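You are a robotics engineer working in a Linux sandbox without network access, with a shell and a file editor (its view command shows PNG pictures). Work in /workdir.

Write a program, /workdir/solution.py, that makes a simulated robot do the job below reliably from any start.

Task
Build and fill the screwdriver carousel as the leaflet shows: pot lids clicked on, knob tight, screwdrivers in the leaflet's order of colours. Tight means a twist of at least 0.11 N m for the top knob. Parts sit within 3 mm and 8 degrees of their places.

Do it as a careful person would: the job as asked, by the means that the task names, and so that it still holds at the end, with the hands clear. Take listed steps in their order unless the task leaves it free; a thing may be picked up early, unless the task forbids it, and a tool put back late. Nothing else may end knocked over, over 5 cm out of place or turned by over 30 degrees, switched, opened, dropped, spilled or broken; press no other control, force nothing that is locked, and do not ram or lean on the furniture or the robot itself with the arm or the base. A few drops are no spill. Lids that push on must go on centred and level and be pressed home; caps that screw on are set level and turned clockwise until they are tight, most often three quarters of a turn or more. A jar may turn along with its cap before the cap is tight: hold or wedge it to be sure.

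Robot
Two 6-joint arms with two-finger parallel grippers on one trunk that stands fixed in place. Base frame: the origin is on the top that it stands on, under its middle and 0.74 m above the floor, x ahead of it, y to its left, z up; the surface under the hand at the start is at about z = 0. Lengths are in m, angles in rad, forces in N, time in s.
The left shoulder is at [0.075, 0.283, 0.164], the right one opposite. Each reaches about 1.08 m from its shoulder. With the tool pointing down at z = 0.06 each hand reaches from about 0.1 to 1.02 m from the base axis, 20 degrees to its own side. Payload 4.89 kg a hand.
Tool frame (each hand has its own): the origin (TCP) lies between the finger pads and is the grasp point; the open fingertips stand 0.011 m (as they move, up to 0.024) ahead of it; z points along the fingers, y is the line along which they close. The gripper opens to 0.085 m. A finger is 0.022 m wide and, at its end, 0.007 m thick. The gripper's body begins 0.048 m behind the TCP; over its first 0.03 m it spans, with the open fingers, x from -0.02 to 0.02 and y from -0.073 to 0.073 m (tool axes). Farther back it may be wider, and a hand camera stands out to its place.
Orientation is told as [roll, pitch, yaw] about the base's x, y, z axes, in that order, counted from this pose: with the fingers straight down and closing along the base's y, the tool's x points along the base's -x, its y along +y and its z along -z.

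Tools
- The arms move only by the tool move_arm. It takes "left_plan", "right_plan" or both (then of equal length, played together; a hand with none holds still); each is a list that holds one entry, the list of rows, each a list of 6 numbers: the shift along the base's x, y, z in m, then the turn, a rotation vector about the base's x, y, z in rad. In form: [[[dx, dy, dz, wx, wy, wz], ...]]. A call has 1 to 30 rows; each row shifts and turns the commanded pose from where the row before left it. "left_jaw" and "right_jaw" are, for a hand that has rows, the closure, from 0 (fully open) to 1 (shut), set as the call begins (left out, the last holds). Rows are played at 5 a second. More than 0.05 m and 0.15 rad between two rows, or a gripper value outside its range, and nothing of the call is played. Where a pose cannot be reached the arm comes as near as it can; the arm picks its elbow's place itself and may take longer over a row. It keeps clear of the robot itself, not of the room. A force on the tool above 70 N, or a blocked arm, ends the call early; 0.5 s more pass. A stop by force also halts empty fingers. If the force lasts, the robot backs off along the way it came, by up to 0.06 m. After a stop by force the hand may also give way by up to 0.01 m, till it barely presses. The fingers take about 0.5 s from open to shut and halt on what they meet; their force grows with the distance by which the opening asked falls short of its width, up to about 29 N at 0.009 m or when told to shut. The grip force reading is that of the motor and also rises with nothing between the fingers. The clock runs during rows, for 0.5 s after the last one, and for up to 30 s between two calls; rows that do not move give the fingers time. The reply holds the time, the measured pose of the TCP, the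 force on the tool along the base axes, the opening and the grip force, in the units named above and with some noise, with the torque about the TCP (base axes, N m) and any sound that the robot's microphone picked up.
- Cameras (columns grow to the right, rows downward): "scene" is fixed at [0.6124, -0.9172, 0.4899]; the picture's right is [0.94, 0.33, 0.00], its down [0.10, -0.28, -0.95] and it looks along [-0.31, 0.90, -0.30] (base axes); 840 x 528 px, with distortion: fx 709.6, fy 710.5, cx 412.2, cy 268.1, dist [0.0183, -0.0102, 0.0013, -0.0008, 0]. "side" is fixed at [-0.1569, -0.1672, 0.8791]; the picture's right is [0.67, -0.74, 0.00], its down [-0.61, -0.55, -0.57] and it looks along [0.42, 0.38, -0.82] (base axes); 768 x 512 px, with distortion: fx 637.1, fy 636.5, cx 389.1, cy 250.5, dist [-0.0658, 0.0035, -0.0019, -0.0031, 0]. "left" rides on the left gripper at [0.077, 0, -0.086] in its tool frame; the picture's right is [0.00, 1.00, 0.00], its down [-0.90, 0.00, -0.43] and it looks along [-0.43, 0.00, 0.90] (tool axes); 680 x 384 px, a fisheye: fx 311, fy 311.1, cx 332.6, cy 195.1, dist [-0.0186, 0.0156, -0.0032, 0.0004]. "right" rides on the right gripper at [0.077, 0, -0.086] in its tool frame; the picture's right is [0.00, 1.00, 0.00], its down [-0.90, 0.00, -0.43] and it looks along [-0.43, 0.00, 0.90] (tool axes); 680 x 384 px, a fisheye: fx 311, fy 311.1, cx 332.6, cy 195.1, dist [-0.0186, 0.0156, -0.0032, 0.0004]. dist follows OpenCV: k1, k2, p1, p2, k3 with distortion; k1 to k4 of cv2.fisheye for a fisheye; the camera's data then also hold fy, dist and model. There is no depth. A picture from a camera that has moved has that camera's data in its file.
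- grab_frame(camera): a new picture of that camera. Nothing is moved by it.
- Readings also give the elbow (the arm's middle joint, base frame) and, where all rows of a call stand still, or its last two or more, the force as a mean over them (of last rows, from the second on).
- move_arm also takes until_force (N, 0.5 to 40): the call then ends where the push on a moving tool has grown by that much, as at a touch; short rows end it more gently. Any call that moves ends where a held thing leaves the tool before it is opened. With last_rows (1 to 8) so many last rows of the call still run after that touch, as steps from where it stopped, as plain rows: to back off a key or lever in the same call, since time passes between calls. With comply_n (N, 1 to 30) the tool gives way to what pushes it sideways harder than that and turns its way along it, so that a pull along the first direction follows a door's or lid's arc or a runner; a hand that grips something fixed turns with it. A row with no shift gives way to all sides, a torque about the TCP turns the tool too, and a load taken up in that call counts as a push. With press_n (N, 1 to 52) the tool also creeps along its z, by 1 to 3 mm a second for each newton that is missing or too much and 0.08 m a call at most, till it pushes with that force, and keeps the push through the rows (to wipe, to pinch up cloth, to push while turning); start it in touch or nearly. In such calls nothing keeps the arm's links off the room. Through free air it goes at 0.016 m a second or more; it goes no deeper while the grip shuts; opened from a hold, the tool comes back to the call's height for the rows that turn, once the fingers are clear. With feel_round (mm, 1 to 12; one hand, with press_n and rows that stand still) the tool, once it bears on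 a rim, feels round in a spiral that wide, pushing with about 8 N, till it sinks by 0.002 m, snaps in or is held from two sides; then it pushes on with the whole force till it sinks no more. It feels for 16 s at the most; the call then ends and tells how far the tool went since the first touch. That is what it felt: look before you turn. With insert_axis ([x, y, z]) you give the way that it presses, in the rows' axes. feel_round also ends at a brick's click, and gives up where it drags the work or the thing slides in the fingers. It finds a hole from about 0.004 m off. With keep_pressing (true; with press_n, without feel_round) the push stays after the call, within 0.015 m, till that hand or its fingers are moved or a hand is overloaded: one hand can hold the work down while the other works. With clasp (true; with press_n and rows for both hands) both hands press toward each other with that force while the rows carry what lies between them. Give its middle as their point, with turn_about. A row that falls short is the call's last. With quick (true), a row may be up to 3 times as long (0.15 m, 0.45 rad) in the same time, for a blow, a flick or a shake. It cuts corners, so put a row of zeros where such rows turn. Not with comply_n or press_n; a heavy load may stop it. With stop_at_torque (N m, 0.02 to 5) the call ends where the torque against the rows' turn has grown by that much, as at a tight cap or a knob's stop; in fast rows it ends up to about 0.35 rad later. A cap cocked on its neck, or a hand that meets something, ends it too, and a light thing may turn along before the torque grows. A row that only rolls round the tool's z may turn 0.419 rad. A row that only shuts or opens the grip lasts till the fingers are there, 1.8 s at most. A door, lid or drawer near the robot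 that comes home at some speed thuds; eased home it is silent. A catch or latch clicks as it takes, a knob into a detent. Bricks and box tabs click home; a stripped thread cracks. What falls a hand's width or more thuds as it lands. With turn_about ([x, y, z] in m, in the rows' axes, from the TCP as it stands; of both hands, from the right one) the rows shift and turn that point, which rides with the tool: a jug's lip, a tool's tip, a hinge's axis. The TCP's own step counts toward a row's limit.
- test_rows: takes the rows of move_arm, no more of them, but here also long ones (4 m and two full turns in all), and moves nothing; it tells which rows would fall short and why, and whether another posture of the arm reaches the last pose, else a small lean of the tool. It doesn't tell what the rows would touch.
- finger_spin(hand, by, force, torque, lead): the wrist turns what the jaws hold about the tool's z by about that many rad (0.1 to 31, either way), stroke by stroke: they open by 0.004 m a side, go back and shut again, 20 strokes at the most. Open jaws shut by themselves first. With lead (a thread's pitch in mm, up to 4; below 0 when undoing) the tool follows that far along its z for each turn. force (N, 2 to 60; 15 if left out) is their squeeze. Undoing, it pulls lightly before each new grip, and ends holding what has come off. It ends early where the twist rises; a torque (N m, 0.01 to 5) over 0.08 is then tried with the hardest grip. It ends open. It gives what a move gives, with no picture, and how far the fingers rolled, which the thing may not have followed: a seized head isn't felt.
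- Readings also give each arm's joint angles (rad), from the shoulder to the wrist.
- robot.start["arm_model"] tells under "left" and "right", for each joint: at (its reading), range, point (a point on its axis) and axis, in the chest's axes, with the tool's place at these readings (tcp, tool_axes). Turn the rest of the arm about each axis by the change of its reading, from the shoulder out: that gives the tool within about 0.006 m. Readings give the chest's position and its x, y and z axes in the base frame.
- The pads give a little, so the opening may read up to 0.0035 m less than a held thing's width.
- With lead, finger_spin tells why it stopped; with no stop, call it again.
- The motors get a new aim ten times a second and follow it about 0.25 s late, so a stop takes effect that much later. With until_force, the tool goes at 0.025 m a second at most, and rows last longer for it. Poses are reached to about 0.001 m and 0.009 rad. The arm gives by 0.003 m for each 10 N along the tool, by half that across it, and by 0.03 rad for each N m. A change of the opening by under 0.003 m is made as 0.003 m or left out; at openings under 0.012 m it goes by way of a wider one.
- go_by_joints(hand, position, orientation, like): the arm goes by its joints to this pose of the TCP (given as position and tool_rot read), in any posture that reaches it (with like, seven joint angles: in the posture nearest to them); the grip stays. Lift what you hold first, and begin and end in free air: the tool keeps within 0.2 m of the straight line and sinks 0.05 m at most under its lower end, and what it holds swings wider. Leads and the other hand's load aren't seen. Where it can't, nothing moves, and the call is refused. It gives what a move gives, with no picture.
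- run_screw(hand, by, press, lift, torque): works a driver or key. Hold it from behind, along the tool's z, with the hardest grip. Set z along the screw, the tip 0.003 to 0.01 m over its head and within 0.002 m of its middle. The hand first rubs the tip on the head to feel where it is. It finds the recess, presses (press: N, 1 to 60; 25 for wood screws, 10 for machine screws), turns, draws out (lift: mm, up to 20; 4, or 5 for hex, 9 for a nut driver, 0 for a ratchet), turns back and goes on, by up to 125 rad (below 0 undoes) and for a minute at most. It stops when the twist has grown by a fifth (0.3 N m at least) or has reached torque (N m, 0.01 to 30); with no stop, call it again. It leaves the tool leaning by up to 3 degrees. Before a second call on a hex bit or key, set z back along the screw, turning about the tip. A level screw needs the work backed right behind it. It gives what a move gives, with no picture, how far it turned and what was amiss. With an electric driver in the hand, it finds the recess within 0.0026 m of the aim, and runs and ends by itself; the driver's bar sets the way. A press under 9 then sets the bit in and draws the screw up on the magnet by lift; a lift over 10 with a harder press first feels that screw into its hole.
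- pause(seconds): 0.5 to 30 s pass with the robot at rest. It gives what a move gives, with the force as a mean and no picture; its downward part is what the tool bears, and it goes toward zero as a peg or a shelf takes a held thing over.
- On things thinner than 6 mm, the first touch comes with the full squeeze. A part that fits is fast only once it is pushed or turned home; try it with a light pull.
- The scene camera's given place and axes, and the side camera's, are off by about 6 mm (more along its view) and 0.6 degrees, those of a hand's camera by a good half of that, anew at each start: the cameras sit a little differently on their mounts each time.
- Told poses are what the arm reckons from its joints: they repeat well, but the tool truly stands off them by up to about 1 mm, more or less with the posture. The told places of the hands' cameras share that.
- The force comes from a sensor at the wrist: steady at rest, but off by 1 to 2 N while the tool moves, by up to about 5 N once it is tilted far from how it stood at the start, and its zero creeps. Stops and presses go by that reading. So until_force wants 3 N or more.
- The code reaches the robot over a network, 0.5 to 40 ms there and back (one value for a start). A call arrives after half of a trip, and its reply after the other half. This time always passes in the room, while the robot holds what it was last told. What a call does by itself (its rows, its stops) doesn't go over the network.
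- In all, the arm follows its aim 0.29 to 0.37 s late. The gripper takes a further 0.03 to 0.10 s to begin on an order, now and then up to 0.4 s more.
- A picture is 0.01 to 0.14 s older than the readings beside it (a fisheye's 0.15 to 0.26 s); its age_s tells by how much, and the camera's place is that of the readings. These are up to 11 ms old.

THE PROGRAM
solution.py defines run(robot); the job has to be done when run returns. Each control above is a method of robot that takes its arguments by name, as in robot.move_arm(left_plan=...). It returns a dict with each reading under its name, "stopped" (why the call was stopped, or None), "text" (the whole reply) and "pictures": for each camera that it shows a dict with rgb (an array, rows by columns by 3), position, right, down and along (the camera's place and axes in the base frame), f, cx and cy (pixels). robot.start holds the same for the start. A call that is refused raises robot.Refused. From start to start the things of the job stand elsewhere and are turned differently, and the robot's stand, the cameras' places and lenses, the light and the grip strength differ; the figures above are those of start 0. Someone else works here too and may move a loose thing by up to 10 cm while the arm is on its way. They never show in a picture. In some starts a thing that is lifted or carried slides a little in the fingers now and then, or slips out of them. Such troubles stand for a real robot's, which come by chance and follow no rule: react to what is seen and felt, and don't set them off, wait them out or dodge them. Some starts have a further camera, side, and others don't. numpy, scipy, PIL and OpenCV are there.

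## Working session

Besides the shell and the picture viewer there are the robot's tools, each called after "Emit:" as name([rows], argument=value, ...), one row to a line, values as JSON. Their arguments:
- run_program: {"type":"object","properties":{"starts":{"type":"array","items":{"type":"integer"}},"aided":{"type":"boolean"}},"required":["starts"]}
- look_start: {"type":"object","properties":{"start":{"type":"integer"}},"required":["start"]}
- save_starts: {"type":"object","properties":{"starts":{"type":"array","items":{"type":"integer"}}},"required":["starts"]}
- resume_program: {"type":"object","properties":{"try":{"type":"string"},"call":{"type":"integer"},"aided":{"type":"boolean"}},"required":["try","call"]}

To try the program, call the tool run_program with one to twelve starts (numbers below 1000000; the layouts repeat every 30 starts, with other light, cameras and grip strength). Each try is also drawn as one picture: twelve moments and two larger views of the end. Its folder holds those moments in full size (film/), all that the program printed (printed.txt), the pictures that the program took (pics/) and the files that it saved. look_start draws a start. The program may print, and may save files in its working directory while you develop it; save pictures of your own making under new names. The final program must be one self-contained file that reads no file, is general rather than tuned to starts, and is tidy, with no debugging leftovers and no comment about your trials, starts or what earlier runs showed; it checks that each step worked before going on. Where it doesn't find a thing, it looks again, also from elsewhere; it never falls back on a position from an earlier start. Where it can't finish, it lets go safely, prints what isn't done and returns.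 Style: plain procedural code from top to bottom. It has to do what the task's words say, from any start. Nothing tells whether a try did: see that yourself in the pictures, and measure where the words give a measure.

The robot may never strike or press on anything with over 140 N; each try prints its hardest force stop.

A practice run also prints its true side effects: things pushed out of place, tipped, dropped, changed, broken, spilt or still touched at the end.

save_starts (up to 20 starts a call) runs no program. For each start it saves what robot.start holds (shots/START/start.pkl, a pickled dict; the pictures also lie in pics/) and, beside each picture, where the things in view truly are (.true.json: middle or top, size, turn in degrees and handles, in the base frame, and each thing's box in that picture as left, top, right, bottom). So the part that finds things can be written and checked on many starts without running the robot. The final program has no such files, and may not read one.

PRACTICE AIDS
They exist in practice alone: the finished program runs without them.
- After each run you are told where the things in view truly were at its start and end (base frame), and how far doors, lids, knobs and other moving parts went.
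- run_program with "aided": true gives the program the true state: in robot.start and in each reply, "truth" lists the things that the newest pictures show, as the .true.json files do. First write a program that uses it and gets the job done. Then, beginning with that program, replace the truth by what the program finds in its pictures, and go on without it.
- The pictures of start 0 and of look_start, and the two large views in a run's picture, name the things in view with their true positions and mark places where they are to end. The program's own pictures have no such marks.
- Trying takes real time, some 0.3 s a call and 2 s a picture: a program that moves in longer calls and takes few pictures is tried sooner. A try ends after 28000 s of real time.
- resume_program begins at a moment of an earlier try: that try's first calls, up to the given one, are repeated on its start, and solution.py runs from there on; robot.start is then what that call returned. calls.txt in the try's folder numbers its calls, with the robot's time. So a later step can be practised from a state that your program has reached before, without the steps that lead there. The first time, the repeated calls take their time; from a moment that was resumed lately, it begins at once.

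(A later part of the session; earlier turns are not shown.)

View /workdir/v/end0.png

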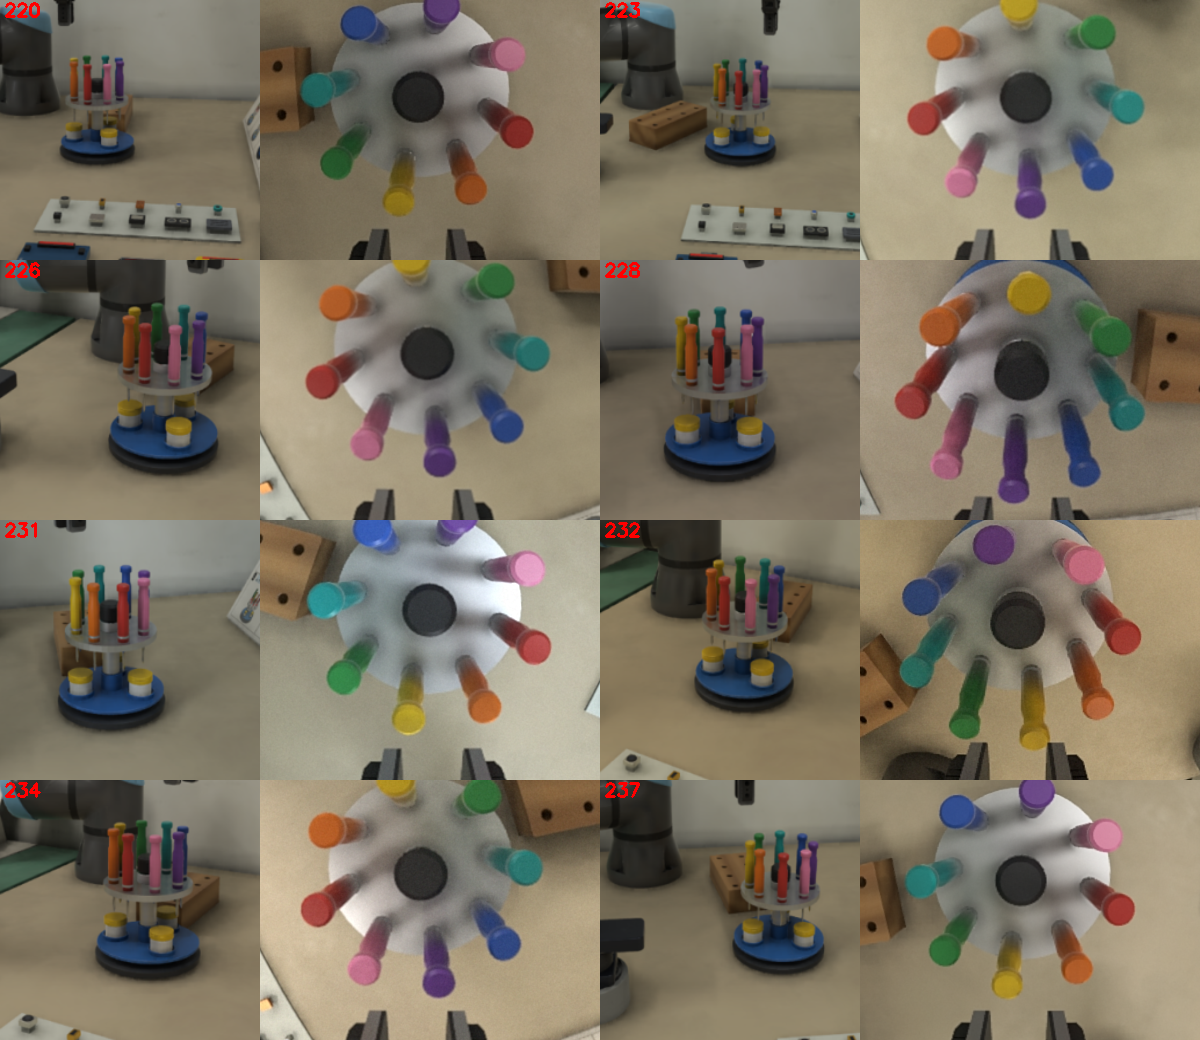

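View /workdir/v/end1.png

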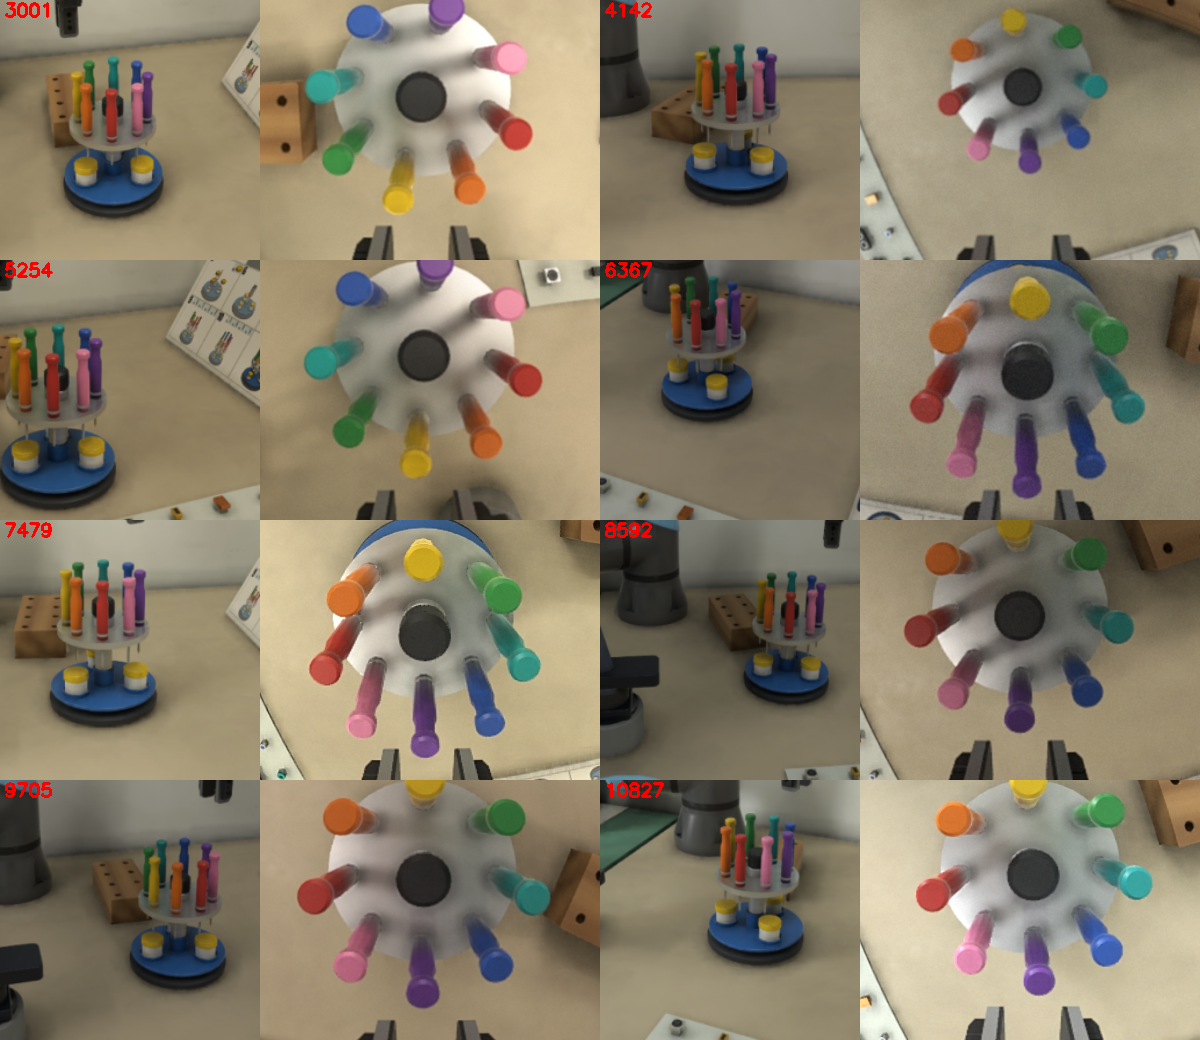

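```bash
cd /workdir && python3 - <<'E'
import glob, cv2, numpy as np, json, os
runs=sorted(glob.glob('runs/028_start*'))+sorted(glob.glob('runs/029_start*'),key=lambda r:int(r.split('start')[1]))
for r in runs:
    L=[l.split() for l in open(r+'/calls.txt')]
    k=max(i for i,l in enumerate(L) if l[-1]=='finger_spin')
    n=next(i for i in range(k,len(L)) if L[i][-1]=='grab_frame')
    print(r,'last spin call',k+1,'moves until next picture',n-k-1,[round(float(L[i][1])-float(L[i-1][1]),1) for i in range(k+1,n)])
ev={'028_start220':[109],'028_start223':[84,102],'028_start232':[320,379],'028_start237':[59],'029_start4142':[168],'029_start5254':[58],'029_start6367':[176],'029_start7479':[237],'029_start10827':[58]}
rows=[]
for r,ns in ev.items():
    P=sorted(glob.glob('runs/'+r+'/pics/*_right.png')); N=[int(os.path.basename(p)[:3]) for p in P]
    for n in ns:
        i=N.index(n); T=[]
        for j in (i-3,i-2,i-1,i+4):
            t=cv2.resize(cv2.imread(P[j])[:,60:620],(336,230)); cv2.putText(t,'%s c%d'%(r[9:],N[j]),(4,16),0,.55,(0,0,255),2); T.append(t)
        rows.append(np.hstack(T))
cv2.imwrite('v/ev0.png',np.vstack(rows[:6])); cv2.imwrite('v/ev1.png',np.vstack(rows[6:]))
E
```

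```text
runs/028_start220 last spin call 340 moves until next picture 16 [1.9, 1.4, 1.3, 1.2, 1.2, 1.3, 1.2, 1.3, 1.2, 1.3, 1.2, 1.2, 1.5, 1.7, 1.5, 2.4]
runs/028_start223 last spin call 390 moves until next picture 13 [2.3, 1.4, 1.3, 1.2, 1.3, 1.2, 1.3, 1.2, 1.3, 1.4, 1.8, 1.4, 2.1]
runs/028_start226 last spin call 356 moves until next picture 11 [1.9, 1.7, 1.3, 1.3, 1.2, 1.3, 1.3, 1.5, 1.8, 2.3, 2.7]
runs/028_start228 last spin call 341 moves until next picture 10 [2.1, 1.5, 1.2, 1.3, 1.3, 1.3, 1.4, 1.8, 1.7, 2.5]
runs/028_start231 last spin call 365 moves until next picture 13 [2.0, 1.5, 1.2, 1.3, 1.2, 1.3, 1.2, 1.3, 1.2, 1.5, 1.7, 1.9, 2.4]
runs/028_start232 last spin call 408 moves until next picture 14 [1.9, 1.4, 1.2, 1.3, 1.2, 1.2, 1.3, 1.2, 1.2, 1.3, 1.4, 1.8, 1.8, 2.6]
runs/028_start234 last spin call 330 moves until next picture 12 [2.1, 1.5, 1.2, 1.3, 1.2, 1.3, 1.3, 1.2, 1.5, 1.7, 1.7, 2.4]
runs/028_start237 last spin call 355 moves until next picture 10 [1.9, 1.5, 1.3, 1.3, 1.2, 1.3, 1.5, 1.8, 2.3, 2.4]
runs/029_start3001 last spin call 344 moves until next picture 10 [2.2, 1.4, 1.2, 1.3, 1.2, 1.2, 1.4, 1.8, 1.6, 2.5]
runs/029_start4142 last spin call 358 moves until next picture 14 [2.0, 1.4, 1.3, 1.2, 1.2, 1.2, 1.2, 1.2, 1.2, 1.3, 1.4, 1.7, 1.4, 2.4]
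runs/029_start5254 last spin call 349 moves until next picture 10 [2.2, 1.5, 1.3, 1.2, 1.3, 1.2, 1.5, 1.8, 2.1, 3.0]
runs/029_start6367 last spin call 368 moves until next picture 15 [2.0, 1.4, 1.3, 1.2, 1.2, 1.3, 1.2, 1.3, 1.2, 1.2, 1.3, 1.4, 1.8, 2.4, 2.7]
runs/029_start7479 last spin call 355 moves until next picture 10 [1.8, 1.4, 1.2, 1.3, 1.2, 1.2, 1.4, 1.8, 2.2, 2.6]
runs/029_start8592 last spin call 338 moves until next picture 11 [2.0, 1.5, 1.3, 1.3, 1.3, 1.3, 1.3, 1.5, 1.8, 1.9, 2.6]
runs/029_start9705 last spin call 350 moves until next picture 10 [2.3, 1.5, 1.3, 1.3, 1.3, 1.3, 1.4, 1.8, 1.7, 2.5]
runs/029_start10827 last spin call 384 moves until next picture 10 [2.1, 1.5, 1.2, 1.3, 1.2, 1.3, 1.9, 1.7, 1.5, 2.5]
```

View /workdir/v/ev0.png

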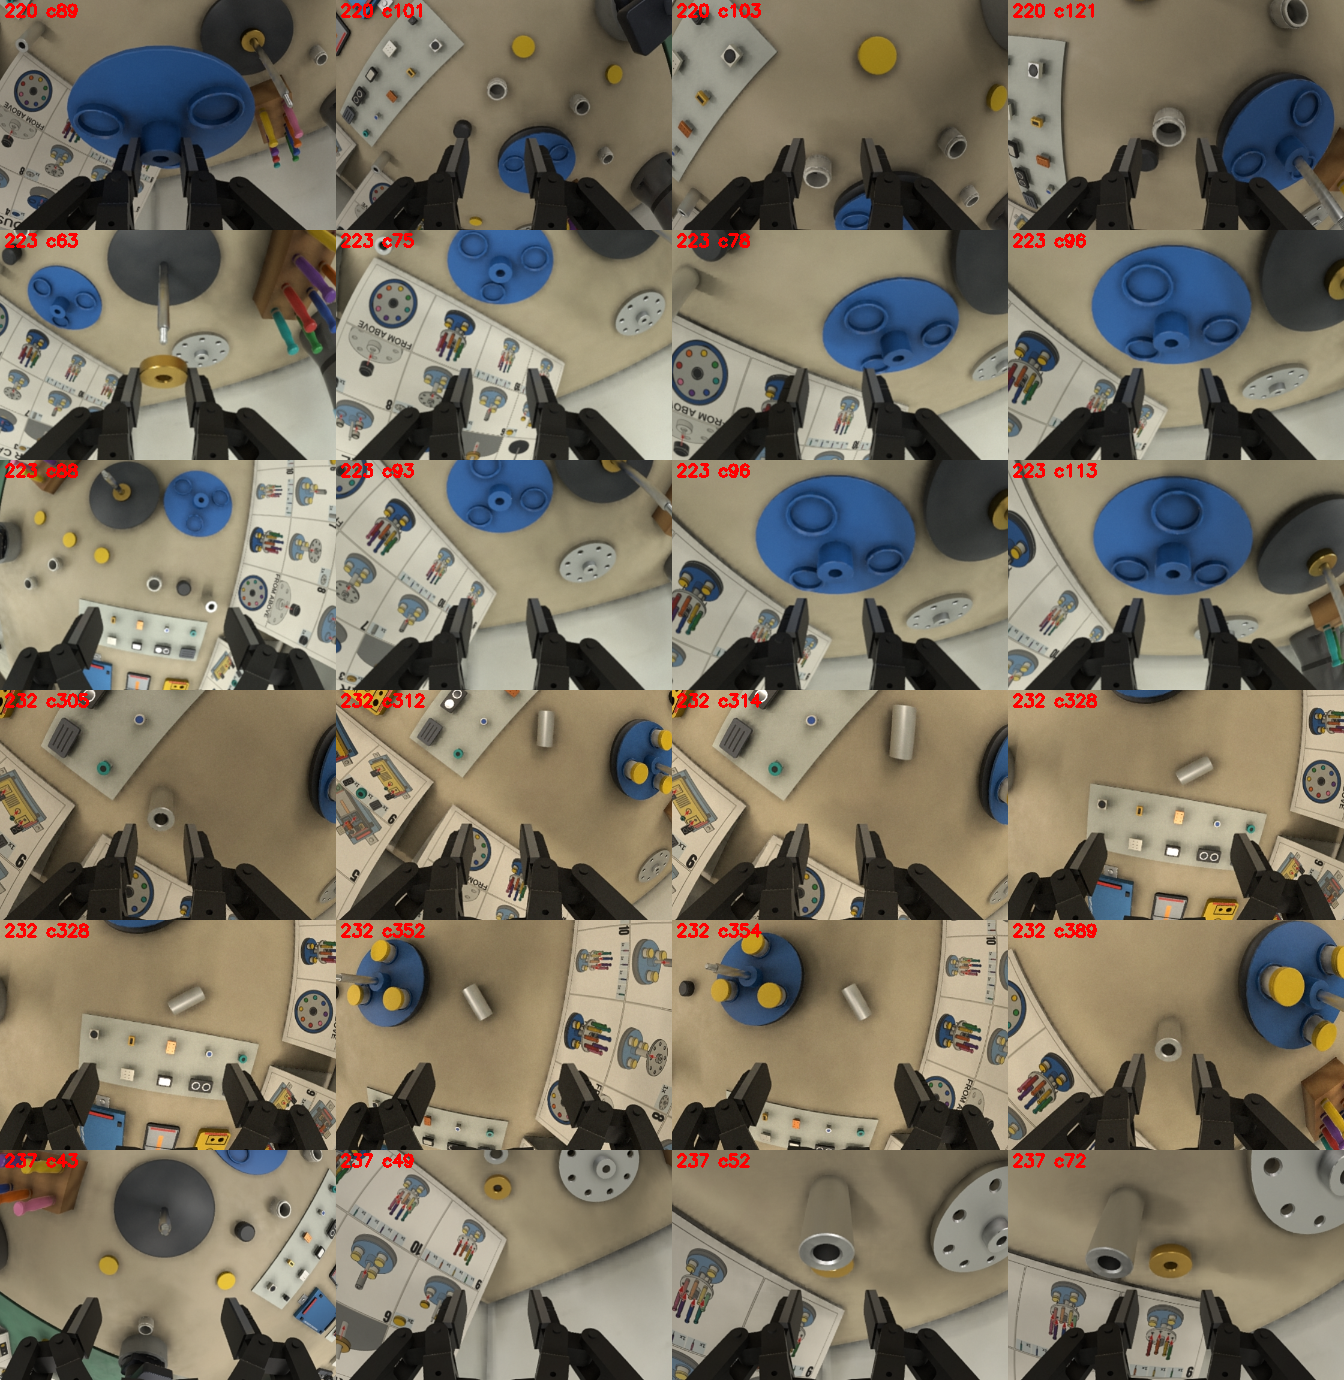

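View /workdir/v/ev1.png

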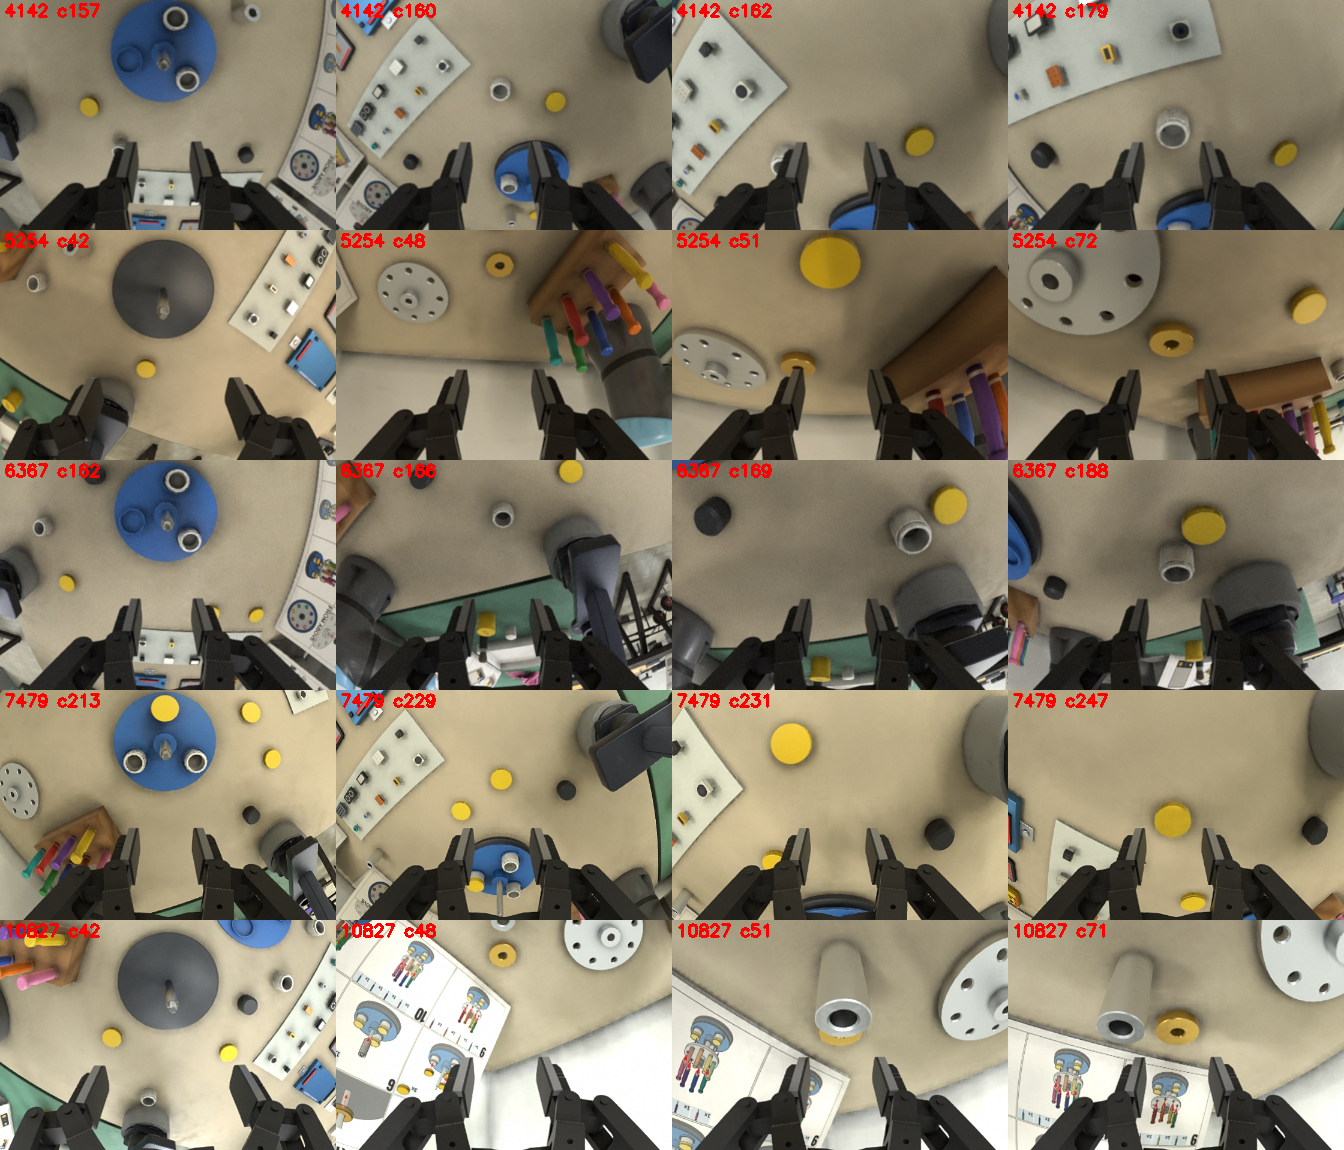

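Emit:
run_program(starts=[30000,30303,30605,30906,31208,31511,31814,32117])

```text
start 30000: the program ran to its end; ended at 1208 s after 583 calls; force stops 0; side effects: none; picture: runs/030_start30000/film.png
truly, at the start (base frame, m): carousel foot middle [0.284, 0.112, 0.066], turned -91.0 degrees; thrust bearing middle [0.257, 0.428, 0.005], turned -68.0 degrees; lower turntable middle [0.45, 0.08, 0.013], turned -98.0 degrees; screw pot middle [0.204, 0.001, 0.012], turned -152.0 degrees; screw pot middle [0.124, 0.148, 0.012], turned 164.0 degrees; screw pot middle [0.338, -0.02, 0.012], turned 102.0 degrees; column middle [0.395, 0.209, 0.025], turned -65.0 degrees; holder disc middle [0.416, 0.356, 0.01], turned 137.0 degrees; red screwdriver middle [0.236, 0.311, 0.06], turned -94.0 degrees; orange screwdriver middle [0.189, 0.272, 0.06], turned -94.0 degrees; yellow screwdriver middle [0.229, 0.227, 0.06], turned -94.0 degrees; green screwdriver middle [0.195, 0.356, 0.06], turned -94.0 degrees; teal screwdriver middle [0.239, 0.352, 0.06], turned -94.0 degrees; blue screwdriver middle [0.192, 0.314, 0.06], turned -94.0 degrees; purple screwdriver middle [0.232, 0.269, 0.06], turned -94.0 degrees; pink screwdriver middle [0.185, 0.23, 0.06], turned -94.0 degrees
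truly, at the end (base frame, m): carousel foot middle [0.284, 0.111, 0.066], turned -93.0 degrees; thrust bearing middle [0.284, 0.111, 0.017], turned -103.0 degrees; lower turntable middle [0.284, 0.111, 0.034], turned -85.0 degrees; screw pot middle [0.303, 0.151, 0.037], turned 54.0 degrees; screw pot middle [0.241, 0.108, 0.037], turned 81.0 degrees; screw pot middle [0.309, 0.076, 0.037], turned -141.0 degrees; column middle [0.284, 0.112, 0.072], turned -61.0 degrees; holder disc middle [0.284, 0.111, 0.106], turned 135.0 degrees; red screwdriver middle [0.284, 0.066, 0.12], turned -34.0 degrees; orange screwdriver middle [0.252, 0.079, 0.12], turned -74.0 degrees; yellow screwdriver middle [0.239, 0.111, 0.12], turned -123.0 degrees; green screwdriver middle [0.252, 0.143, 0.12], turned 127.0 degrees; teal screwdriver middle [0.284, 0.156, 0.12], turned -164.0 degrees; blue screwdriver middle [0.316, 0.143, 0.12], turned 99.0 degrees; purple screwdriver middle [0.329, 0.111, 0.12], turned 100.0 degrees; pink screwdriver middle [0.316, 0.079, 0.12], turned 9.0 degrees
The carousel is built and filled.

start 30303: the program ran to its end; ended at 1165 s after 578 calls; force stops 0; side effects: none; picture: runs/030_start30303/film.png
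truly, at the start (base frame, m): carousel foot middle [0.272, 0.12, 0.066], turned -88.0 degrees; thrust bearing middle [0.251, -0.039, 0.005], turned -1.0 degrees; lower turntable middle [0.448, 0.076, 0.013], turned -3.0 degrees; screw pot middle [0.156, -0.07, 0.012], turned 125.0 degrees; screw pot middle [0.321, 0.234, 0.012], turned -175.0 degrees; screw pot middle [0.314, -0.016, 0.012], turned -33.0 degrees; column middle [0.511, -0.03, 0.025], turned 29.0 degrees; holder disc middle [0.352, 0.342, 0.01], turned 177.0 degrees; red screwdriver middle [0.242, 0.309, 0.06], turned -90.0 degrees; orange screwdriver middle [0.198, 0.267, 0.06], turned -90.0 degrees; yellow screwdriver middle [0.241, 0.225, 0.06], turned -90.0 degrees; green screwdriver middle [0.198, 0.351, 0.06], turned -90.0 degrees; teal screwdriver middle [0.242, 0.351, 0.06], turned -90.0 degrees; blue screwdriver middle [0.198, 0.309, 0.06], turned -90.0 degrees; purple screwdriver middle [0.242, 0.267, 0.06], turned -90.0 degrees; pink screwdriver middle [0.197, 0.225, 0.06], turned -90.0 degrees
truly, at the end (base frame, m): carousel foot middle [0.273, 0.12, 0.066], turned -90.0 degrees; thrust bearing middle [0.272, 0.12, 0.017], turned 59.0 degrees; lower turntable middle [0.272, 0.121, 0.034], turned 13.0 degrees; screw pot middle [0.304, 0.15, 0.037], turned -133.0 degrees; screw pot middle [0.231, 0.133, 0.037], turned 136.0 degrees; screw pot middle [0.283, 0.078, 0.037], turned 7.0 degrees; column middle [0.273, 0.12, 0.072], turned 52.0 degrees; holder disc middle [0.272, 0.12, 0.106], turned 166.0 degrees; red screwdriver middle [0.262, 0.077, 0.12], turned -42.0 degrees; orange screwdriver middle [0.234, 0.097, 0.12], turned -82.0 degrees; yellow screwdriver middle [0.228,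 0.13, 0.12], turned -133.0 degrees; green screwdriver middle [0.249, 0.158, 0.12], turned 122.0 degrees; teal screwdriver middle [0.283, 0.164, 0.12], turned -180.0 degrees; blue screwdriver middle [0.311, 0.143, 0.12], turned 102.0 degrees; purple screwdriver middle [0.316, 0.109, 0.12], turned 47.0 degrees; pink screwdriver middle [0.296, 0.082, 0.12], turned 3.0 degrees
The carousel is built and filled.

start 30605: the program ran to its end; ended at 1146 s after 539 calls; force stops 0; side effects: none; picture: runs/030_start30605/film.png
truly, at the start (base frame, m): carousel foot middle [0.28, 0.111, 0.066], turned -84.0 degrees; thrust bearing middle [0.306, 0.421, 0.005], turned -22.0 degrees; lower turntable middle [0.45, 0.096, 0.013], turned -89.0 degrees; screw pot middle [0.127, 0.119, 0.012], turned 102.0 degrees; screw pot middle [0.206, -0.031, 0.012], turned 151.0 degrees; screw pot middle [0.38, -0.045, 0.012], turned -76.0 degrees; column middle [0.457, -0.003, 0.025], turned -106.0 degrees; holder disc middle [0.437, 0.277, 0.01], turned 105.0 degrees; red screwdriver middle [0.276, 0.317, 0.06], turned -80.0 degrees; orange screwdriver middle [0.24, 0.268, 0.06], turned -80.0 degrees; yellow screwdriver middle [0.291, 0.234, 0.06], turned -80.0 degrees; green screwdriver middle [0.226, 0.35, 0.06], turned -80.0 degrees; teal screwdriver middle [0.269, 0.358, 0.06], turned -80.0 degrees; blue screwdriver middle [0.233, 0.309, 0.06], turned -80.0 degrees; purple screwdriver middle [0.283, 0.275, 0.06], turned -80.0 degrees; pink screwdriver middle [0.247, 0.226, 0.06], turned -80.0 degrees
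truly, at the end (base frame, m): carousel foot middle [0.279, 0.111, 0.066], turned -84.0 degrees; thrust bearing middle [0.279, 0.11, 0.017], turned -113.0 degrees; lower turntable middle [0.28, 0.111, 0.034], turned -70.0 degrees; screw pot middle [0.313, 0.083, 0.037], turned 175.0 degrees; screw pot middle [0.238, 0.095, 0.037], turned 146.0 degrees; screw pot middle [0.287, 0.154, 0.037], turned 167.0 degrees; column middle [0.28, 0.111, 0.072], turned -87.0 degrees; holder disc middle [0.279, 0.11, 0.106], turned 111.0 degrees; red screwdriver middle [0.295, 0.069, 0.12], turned 2.0 degrees; orange screwdriver middle [0.261, 0.069, 0.12], turned -38.0 degrees; yellow screwdriver middle [0.238, 0.094, 0.12], turned -83.0 degrees; green screwdriver middle [0.238, 0.128, 0.12], turned -175.0 degrees; teal screwdriver middle [0.263, 0.152, 0.12], turned 60.0 degrees; blue screwdriver middle [0.298, 0.151, 0.12], turned 137.0 degrees; purple screwdriver middle [0.321, 0.126, 0.12], turned 125.0 degrees; pink screwdriver middle [0.32, 0.092, 0.12], turned 50.0 degrees
The carousel is built and filled.

start 30906: the program ran to its end; ended at 1283 s after 622 calls; force stops 0; side effects: none; picture: runs/030_start30906/film.png
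truly, at the start (base frame, m): carousel foot middle [0.28, 0.115, 0.066], turned -90.0 degrees; thrust bearing middle [0.044, 0.144, 0.005], turned -22.0 degrees; lower turntable middle [0.453, 0.07, 0.013], turned -92.0 degrees; screw pot middle [0.145, 0.096, 0.012], turned 105.0 degrees; screw pot middle [0.211, -0.051, 0.012], turned 152.0 degrees; screw pot middle [0.342, -0.008, 0.012], turned 2.0 degrees; column middle [0.541, -0.081, 0.025], turned -126.0 degrees; holder disc middle [0.416, 0.364, 0.01], turned -56.0 degrees; red screwdriver middle [0.277, 0.367, 0.06], turned -89.0 degrees; orange screwdriver middle [0.234, 0.324, 0.06], turned -89.0 degrees; yellow screwdriver middle [0.278, 0.283, 0.06], turned -89.0 degrees; green screwdriver middle [0.233, 0.408, 0.06], turned -89.0 degrees; teal screwdriver middle [0.277, 0.409, 0.06], turned -89.0 degrees; blue screwdriver middle [0.233, 0.366, 0.06], turned -89.0 degrees; purple screwdriver middle [0.278, 0.325, 0.06], turned -89.0 degrees; pink screwdriver middle [0.234, 0.282, 0.06], turned -89.0 degrees
truly, at the end (base frame, m): carousel foot middle [0.28, 0.115, 0.066], turned -90.0 degrees; thrust bearing middle [0.28, 0.115, 0.017], turned -115.0 degrees; lower turntable middle [0.28, 0.115, 0.034], turned -79.0 degrees; screw pot middle [0.308, 0.081, 0.037], turned 51.0 degrees; screw pot middle [0.238, 0.107, 0.037], turned 92.0 degrees; screw pot middle [0.294, 0.156, 0.037], turned -128.0 degrees; column middle [0.28, 0.115, 0.072], turned -70.0 degrees; holder disc middle [0.28, 0.115, 0.106], turned -54.0 degrees; red screwdriver middle [0.272, 0.071, 0.12], turned -41.0 degrees; orange screwdriver middle [0.243, 0.089, 0.12], turned -80.0 degrees; yellow screwdriver middle [0.235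, 0.122, 0.12], turned -121.0 degrees; green screwdriver middle [0.253, 0.152, 0.12], turned 149.0 degrees; teal screwdriver middle [0.287, 0.16, 0.12], turned 16.0 degrees; blue screwdriver middle [0.316, 0.142, 0.12], turned 103.0 degrees; purple screwdriver middle [0.324, 0.108, 0.12], turned 55.0 degrees; pink screwdriver middle [0.306, 0.079, 0.12], turned 9.0 degrees
The carousel is built and filled.

start 31208: the program ran to its end; ended at 1128 s after 550 calls; force stops 0; side effects: none; picture: runs/030_start31208/film.png
truly, at the start (base frame, m): carousel foot middle [0.28, 0.115, 0.066], turned -90.0 degrees; thrust bearing middle [0.077, 0.117, 0.005], turned 54.0 degrees; lower turntable middle [0.438, 0.078, 0.013], turned -91.0 degrees; screw pot middle [0.144, -0.011, 0.012], turned 53.0 degrees; screw pot middle [0.214, -0.03, 0.012], turned 114.0 degrees; screw pot middle [0.126, 0.177, 0.012], turned 102.0 degrees; column middle [0.336, 0.002, 0.025], turned 32.0 degrees; holder disc middle [0.419, 0.33, 0.01], turned 31.0 degrees; red screwdriver middle [0.275, 0.303, 0.06], turned -90.0 degrees; orange screwdriver middle [0.231, 0.261, 0.06], turned -90.0 degrees; yellow screwdriver middle [0.275, 0.219, 0.06], turned -90.0 degrees; green screwdriver middle [0.231, 0.345, 0.06], turned -90.0 degrees; teal screwdriver middle [0.275, 0.345, 0.06], turned -90.0 degrees; blue screwdriver middle [0.231, 0.303, 0.06], turned -90.0 degrees; purple screwdriver middle [0.275, 0.261, 0.06], turned -90.0 degrees; pink screwdriver middle [0.231, 0.219, 0.06], turned -90.0 degrees
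truly, at the end (base frame, m): carousel foot middle [0.28, 0.115, 0.066], turned -90.0 degrees; thrust bearing middle [0.28, 0.115, 0.017], turned -42.0 degrees; lower turntable middle [0.28, 0.115, 0.034], turned -76.0 degrees; screw pot middle [0.292, 0.157, 0.037], turned -99.0 degrees; screw pot middle [0.237, 0.103, 0.037], turned 99.0 degrees; screw pot middle [0.31, 0.083, 0.037], turned -167.0 degrees; column middle [0.28, 0.115, 0.072], turned 30.0 degrees; holder disc middle [0.28, 0.115, 0.106], turned 31.0 degrees; red screwdriver middle [0.269, 0.071, 0.12], turned -41.0 degrees; orange screwdriver middle [0.241, 0.091, 0.12], turned -85.0 degrees; yellow screwdriver middle [0.236, 0.125, 0.12], turned -126.0 degrees; green screwdriver middle [0.256, 0.153, 0.12], turned 145.0 degrees; teal screwdriver middle [0.291, 0.158, 0.12], turned 25.0 degrees; blue screwdriver middle [0.318, 0.138, 0.12], turned 104.0 degrees; purple screwdriver middle [0.323, 0.104, 0.12], turned 54.0 degrees; pink screwdriver middle [0.303, 0.076, 0.12], turned 11.0 degrees
The carousel is built and filled.

start 31511: the program ran to its end; ended at 1171 s after 575 calls; force stops 0; side effects: none; picture: runs/030_start31511/film.png
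truly, at the start (base frame, m): carousel foot middle [0.265, 0.12, 0.066], turned -91.0 degrees; thrust bearing middle [0.272, 0.453, 0.005], turned -159.0 degrees; lower turntable middle [0.44, 0.02, 0.013], turned -90.0 degrees; screw pot middle [0.114, 0.006, 0.012], turned -74.0 degrees; screw pot middle [0.106, 0.093, 0.012], turned 156.0 degrees; screw pot middle [0.46, 0.207, 0.012], turned -34.0 degrees; column middle [0.56, -0.099, 0.025], turned 104.0 degrees; holder disc middle [0.439, 0.322, 0.01], turned -2.0 degrees; red screwdriver middle [0.26, 0.352, 0.06], turned -92.0 degrees; orange screwdriver middle [0.214, 0.311, 0.06], turned -92.0 degrees; yellow screwdriver middle [0.257, 0.268, 0.06], turned -92.0 degrees; green screwdriver middle [0.217, 0.395, 0.06], turned -92.0 degrees; teal screwdriver middle [0.261, 0.394, 0.06], turned -92.0 degrees; blue screwdriver middle [0.216, 0.353, 0.06], turned -92.0 degrees; purple screwdriver middle [0.258, 0.31, 0.06], turned -92.0 degrees; pink screwdriver middle [0.213, 0.269, 0.06], turned -92.0 degrees
truly, at the end (base frame, m): carousel foot middle [0.265, 0.12, 0.066], turned -91.0 degrees; thrust bearing middle [0.265, 0.12, 0.017], turned 146.0 degrees; lower turntable middle [0.265, 0.12, 0.034], turned -69.0 degrees; screw pot middle [0.272, 0.163, 0.037], turned 56.0 degrees; screw pot middle [0.298, 0.092, 0.037], turned -166.0 degrees; screw pot middle [0.224, 0.104, 0.037], turned -38.0 degrees; column middle [0.265, 0.12, 0.072], turned 166.0 degrees; holder disc middle [0.264, 0.119, 0.106], turned 1.0 degrees; red screwdriver middle [0.265, 0.075, 0.12], turned -29.0 degrees; orange screwdriver middle [0.233, 0.087, 0.12], turned -79.0 degrees; yellow screwdriver middle [0.219, 0.119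, 0.12], turned -118.0 degrees; green screwdriver middle [0.232, 0.15, 0.12], turned -178.0 degrees; teal screwdriver middle [0.264, 0.164, 0.12], turned -157.0 degrees; blue screwdriver middle [0.296, 0.151, 0.12], turned 104.0 degrees; purple screwdriver middle [0.309, 0.12, 0.12], turned 53.0 degrees; pink screwdriver middle [0.296, 0.088, 0.12], turned 17.0 degrees
The carousel is built and filled.

start 31814: the program ran to its end; ended at 1209 s after 578 calls; force stops 0; side effects: none; picture: runs/030_start31814/film.png
truly, at the start (base frame, m): carousel foot middle [0.273, 0.177, 0.066], turned -91.0 degrees; thrust bearing middle [0.301, 0.465, 0.005], turned 51.0 degrees; lower turntable middle [0.444, 0.114, 0.013], turned -97.0 degrees; screw pot middle [0.124, -0.005, 0.012], turned -142.0 degrees; screw pot middle [0.28, 0.024, 0.012], turned -125.0 degrees; screw pot middle [0.121, 0.114, 0.012], turned 169.0 degrees; column middle [0.538, -0.027, 0.025], turned 168.0 degrees; holder disc middle [0.399, 0.342, 0.01], turned -166.0 degrees; red screwdriver middle [0.227, 0.384, 0.06], turned -106.0 degrees; orange screwdriver middle [0.173, 0.356, 0.06], turned -106.0 degrees; yellow screwdriver middle [0.204, 0.304, 0.06], turned -106.0 degrees; green screwdriver middle [0.197, 0.437, 0.06], turned -106.0 degrees; teal screwdriver middle [0.239, 0.425, 0.06], turned -106.0 degrees; blue screwdriver middle [0.185, 0.396, 0.06], turned -106.0 degrees; purple screwdriver middle [0.216, 0.344, 0.06], turned -106.0 degrees; pink screwdriver middle [0.162, 0.316, 0.06], turned -106.0 degrees
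truly, at the end (base frame, m): carousel foot middle [0.272, 0.177, 0.066], turned -91.0 degrees; thrust bearing middle [0.273, 0.176, 0.017], turned -24.0 degrees; lower turntable middle [0.272, 0.177, 0.034], turned -106.0 degrees; screw pot middle [0.283, 0.135, 0.037], turned -103.0 degrees; screw pot middle [0.303, 0.207, 0.037], turned -14.0 degrees; screw pot middle [0.23, 0.188, 0.037], turned 35.0 degrees; column middle [0.272, 0.176, 0.072], turned -143.0 degrees; holder disc middle [0.272, 0.176, 0.106], turned -163.0 degrees; red screwdriver middle [0.286, 0.134, 0.12], turned -36.0 degrees; orange screwdriver middle [0.252, 0.137, 0.12], turned -105.0 degrees; yellow screwdriver middle [0.23, 0.163, 0.12], turned -120.0 degrees; green screwdriver middle [0.233, 0.197, 0.12], turned 85.0 degrees; teal screwdriver middle [0.259, 0.219, 0.12], turned 24.0 degrees; blue screwdriver middle [0.293, 0.216, 0.12], turned 43.0 degrees; purple screwdriver middle [0.315, 0.189, 0.12], turned 85.0 degrees; pink screwdriver middle [0.312, 0.155, 0.12], turned -1.0 degrees
The carousel is built and filled.

start 32117: the program ran to its end; ended at 1236 s after 602 calls; force stops 0; side effects: none; picture: runs/030_start32117/film.png
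truly, at the start (base frame, m): carousel foot middle [0.216, 0.166, 0.066], turned -87.0 degrees; thrust bearing middle [0.097, 0.171, 0.005], turned 130.0 degrees; lower turntable middle [0.393, 0.132, 0.013], turned 79.0 degrees; screw pot middle [0.088, 0.052, 0.012], turned 7.0 degrees; screw pot middle [0.258, 0.002, 0.012], turned -106.0 degrees; screw pot middle [0.326, 0.019, 0.012], turned -96.0 degrees; column middle [0.45, 0.004, 0.025], turned -73.0 degrees; holder disc middle [0.367, 0.398, 0.01], turned 151.0 degrees; red screwdriver middle [0.235, 0.387, 0.06], turned -95.0 degrees; orange screwdriver middle [0.187, 0.35, 0.06], turned -95.0 degrees; yellow screwdriver middle [0.227, 0.304, 0.06], turned -95.0 degrees; green screwdriver middle [0.195, 0.433, 0.06], turned -95.0 degrees; teal screwdriver middle [0.239, 0.429, 0.06], turned -95.0 degrees; blue screwdriver middle [0.191, 0.391, 0.06], turned -95.0 degrees; purple screwdriver middle [0.231, 0.345, 0.06], turned -95.0 degrees; pink screwdriver middle [0.183, 0.308, 0.06], turned -95.0 degrees
truly, at the end (base frame, m): carousel foot middle [0.216, 0.166, 0.066], turned -87.0 degrees; thrust bearing middle [0.216, 0.166, 0.017], turned 82.0 degrees; lower turntable middle [0.216, 0.166, 0.034], turned 74.0 degrees; screw pot middle [0.258, 0.153, 0.037], turned -34.0 degrees; screw pot middle [0.185, 0.135, 0.037], turned -90.0 degrees; screw pot middle [0.205, 0.208, 0.037], turned 163.0 degrees; column middle [0.216, 0.166, 0.072], turned -56.0 degrees; holder disc middle [0.216, 0.165, 0.106], turned 150.0 degrees; red screwdriver middle [0.227, 0.122, 0.12], turned -27.0 degrees; orange screwdriver middle [0.193, 0.127, 0.12], turned -111.0 degrees; yellow screwdriver middle [0.172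, 0.154, 0.12], turned -106.0 degrees; green screwdriver middle [0.177, 0.188, 0.12], turned 104.0 degrees; teal screwdriver middle [0.204, 0.209, 0.12], turned 34.0 degrees; blue screwdriver middle [0.238, 0.204, 0.12], turned 54.0 degrees; purple screwdriver middle [0.259, 0.177, 0.12], turned 94.0 degrees; pink screwdriver middle [0.254, 0.143, 0.12], turned 23.0 degrees
The carousel is built and filled.
```

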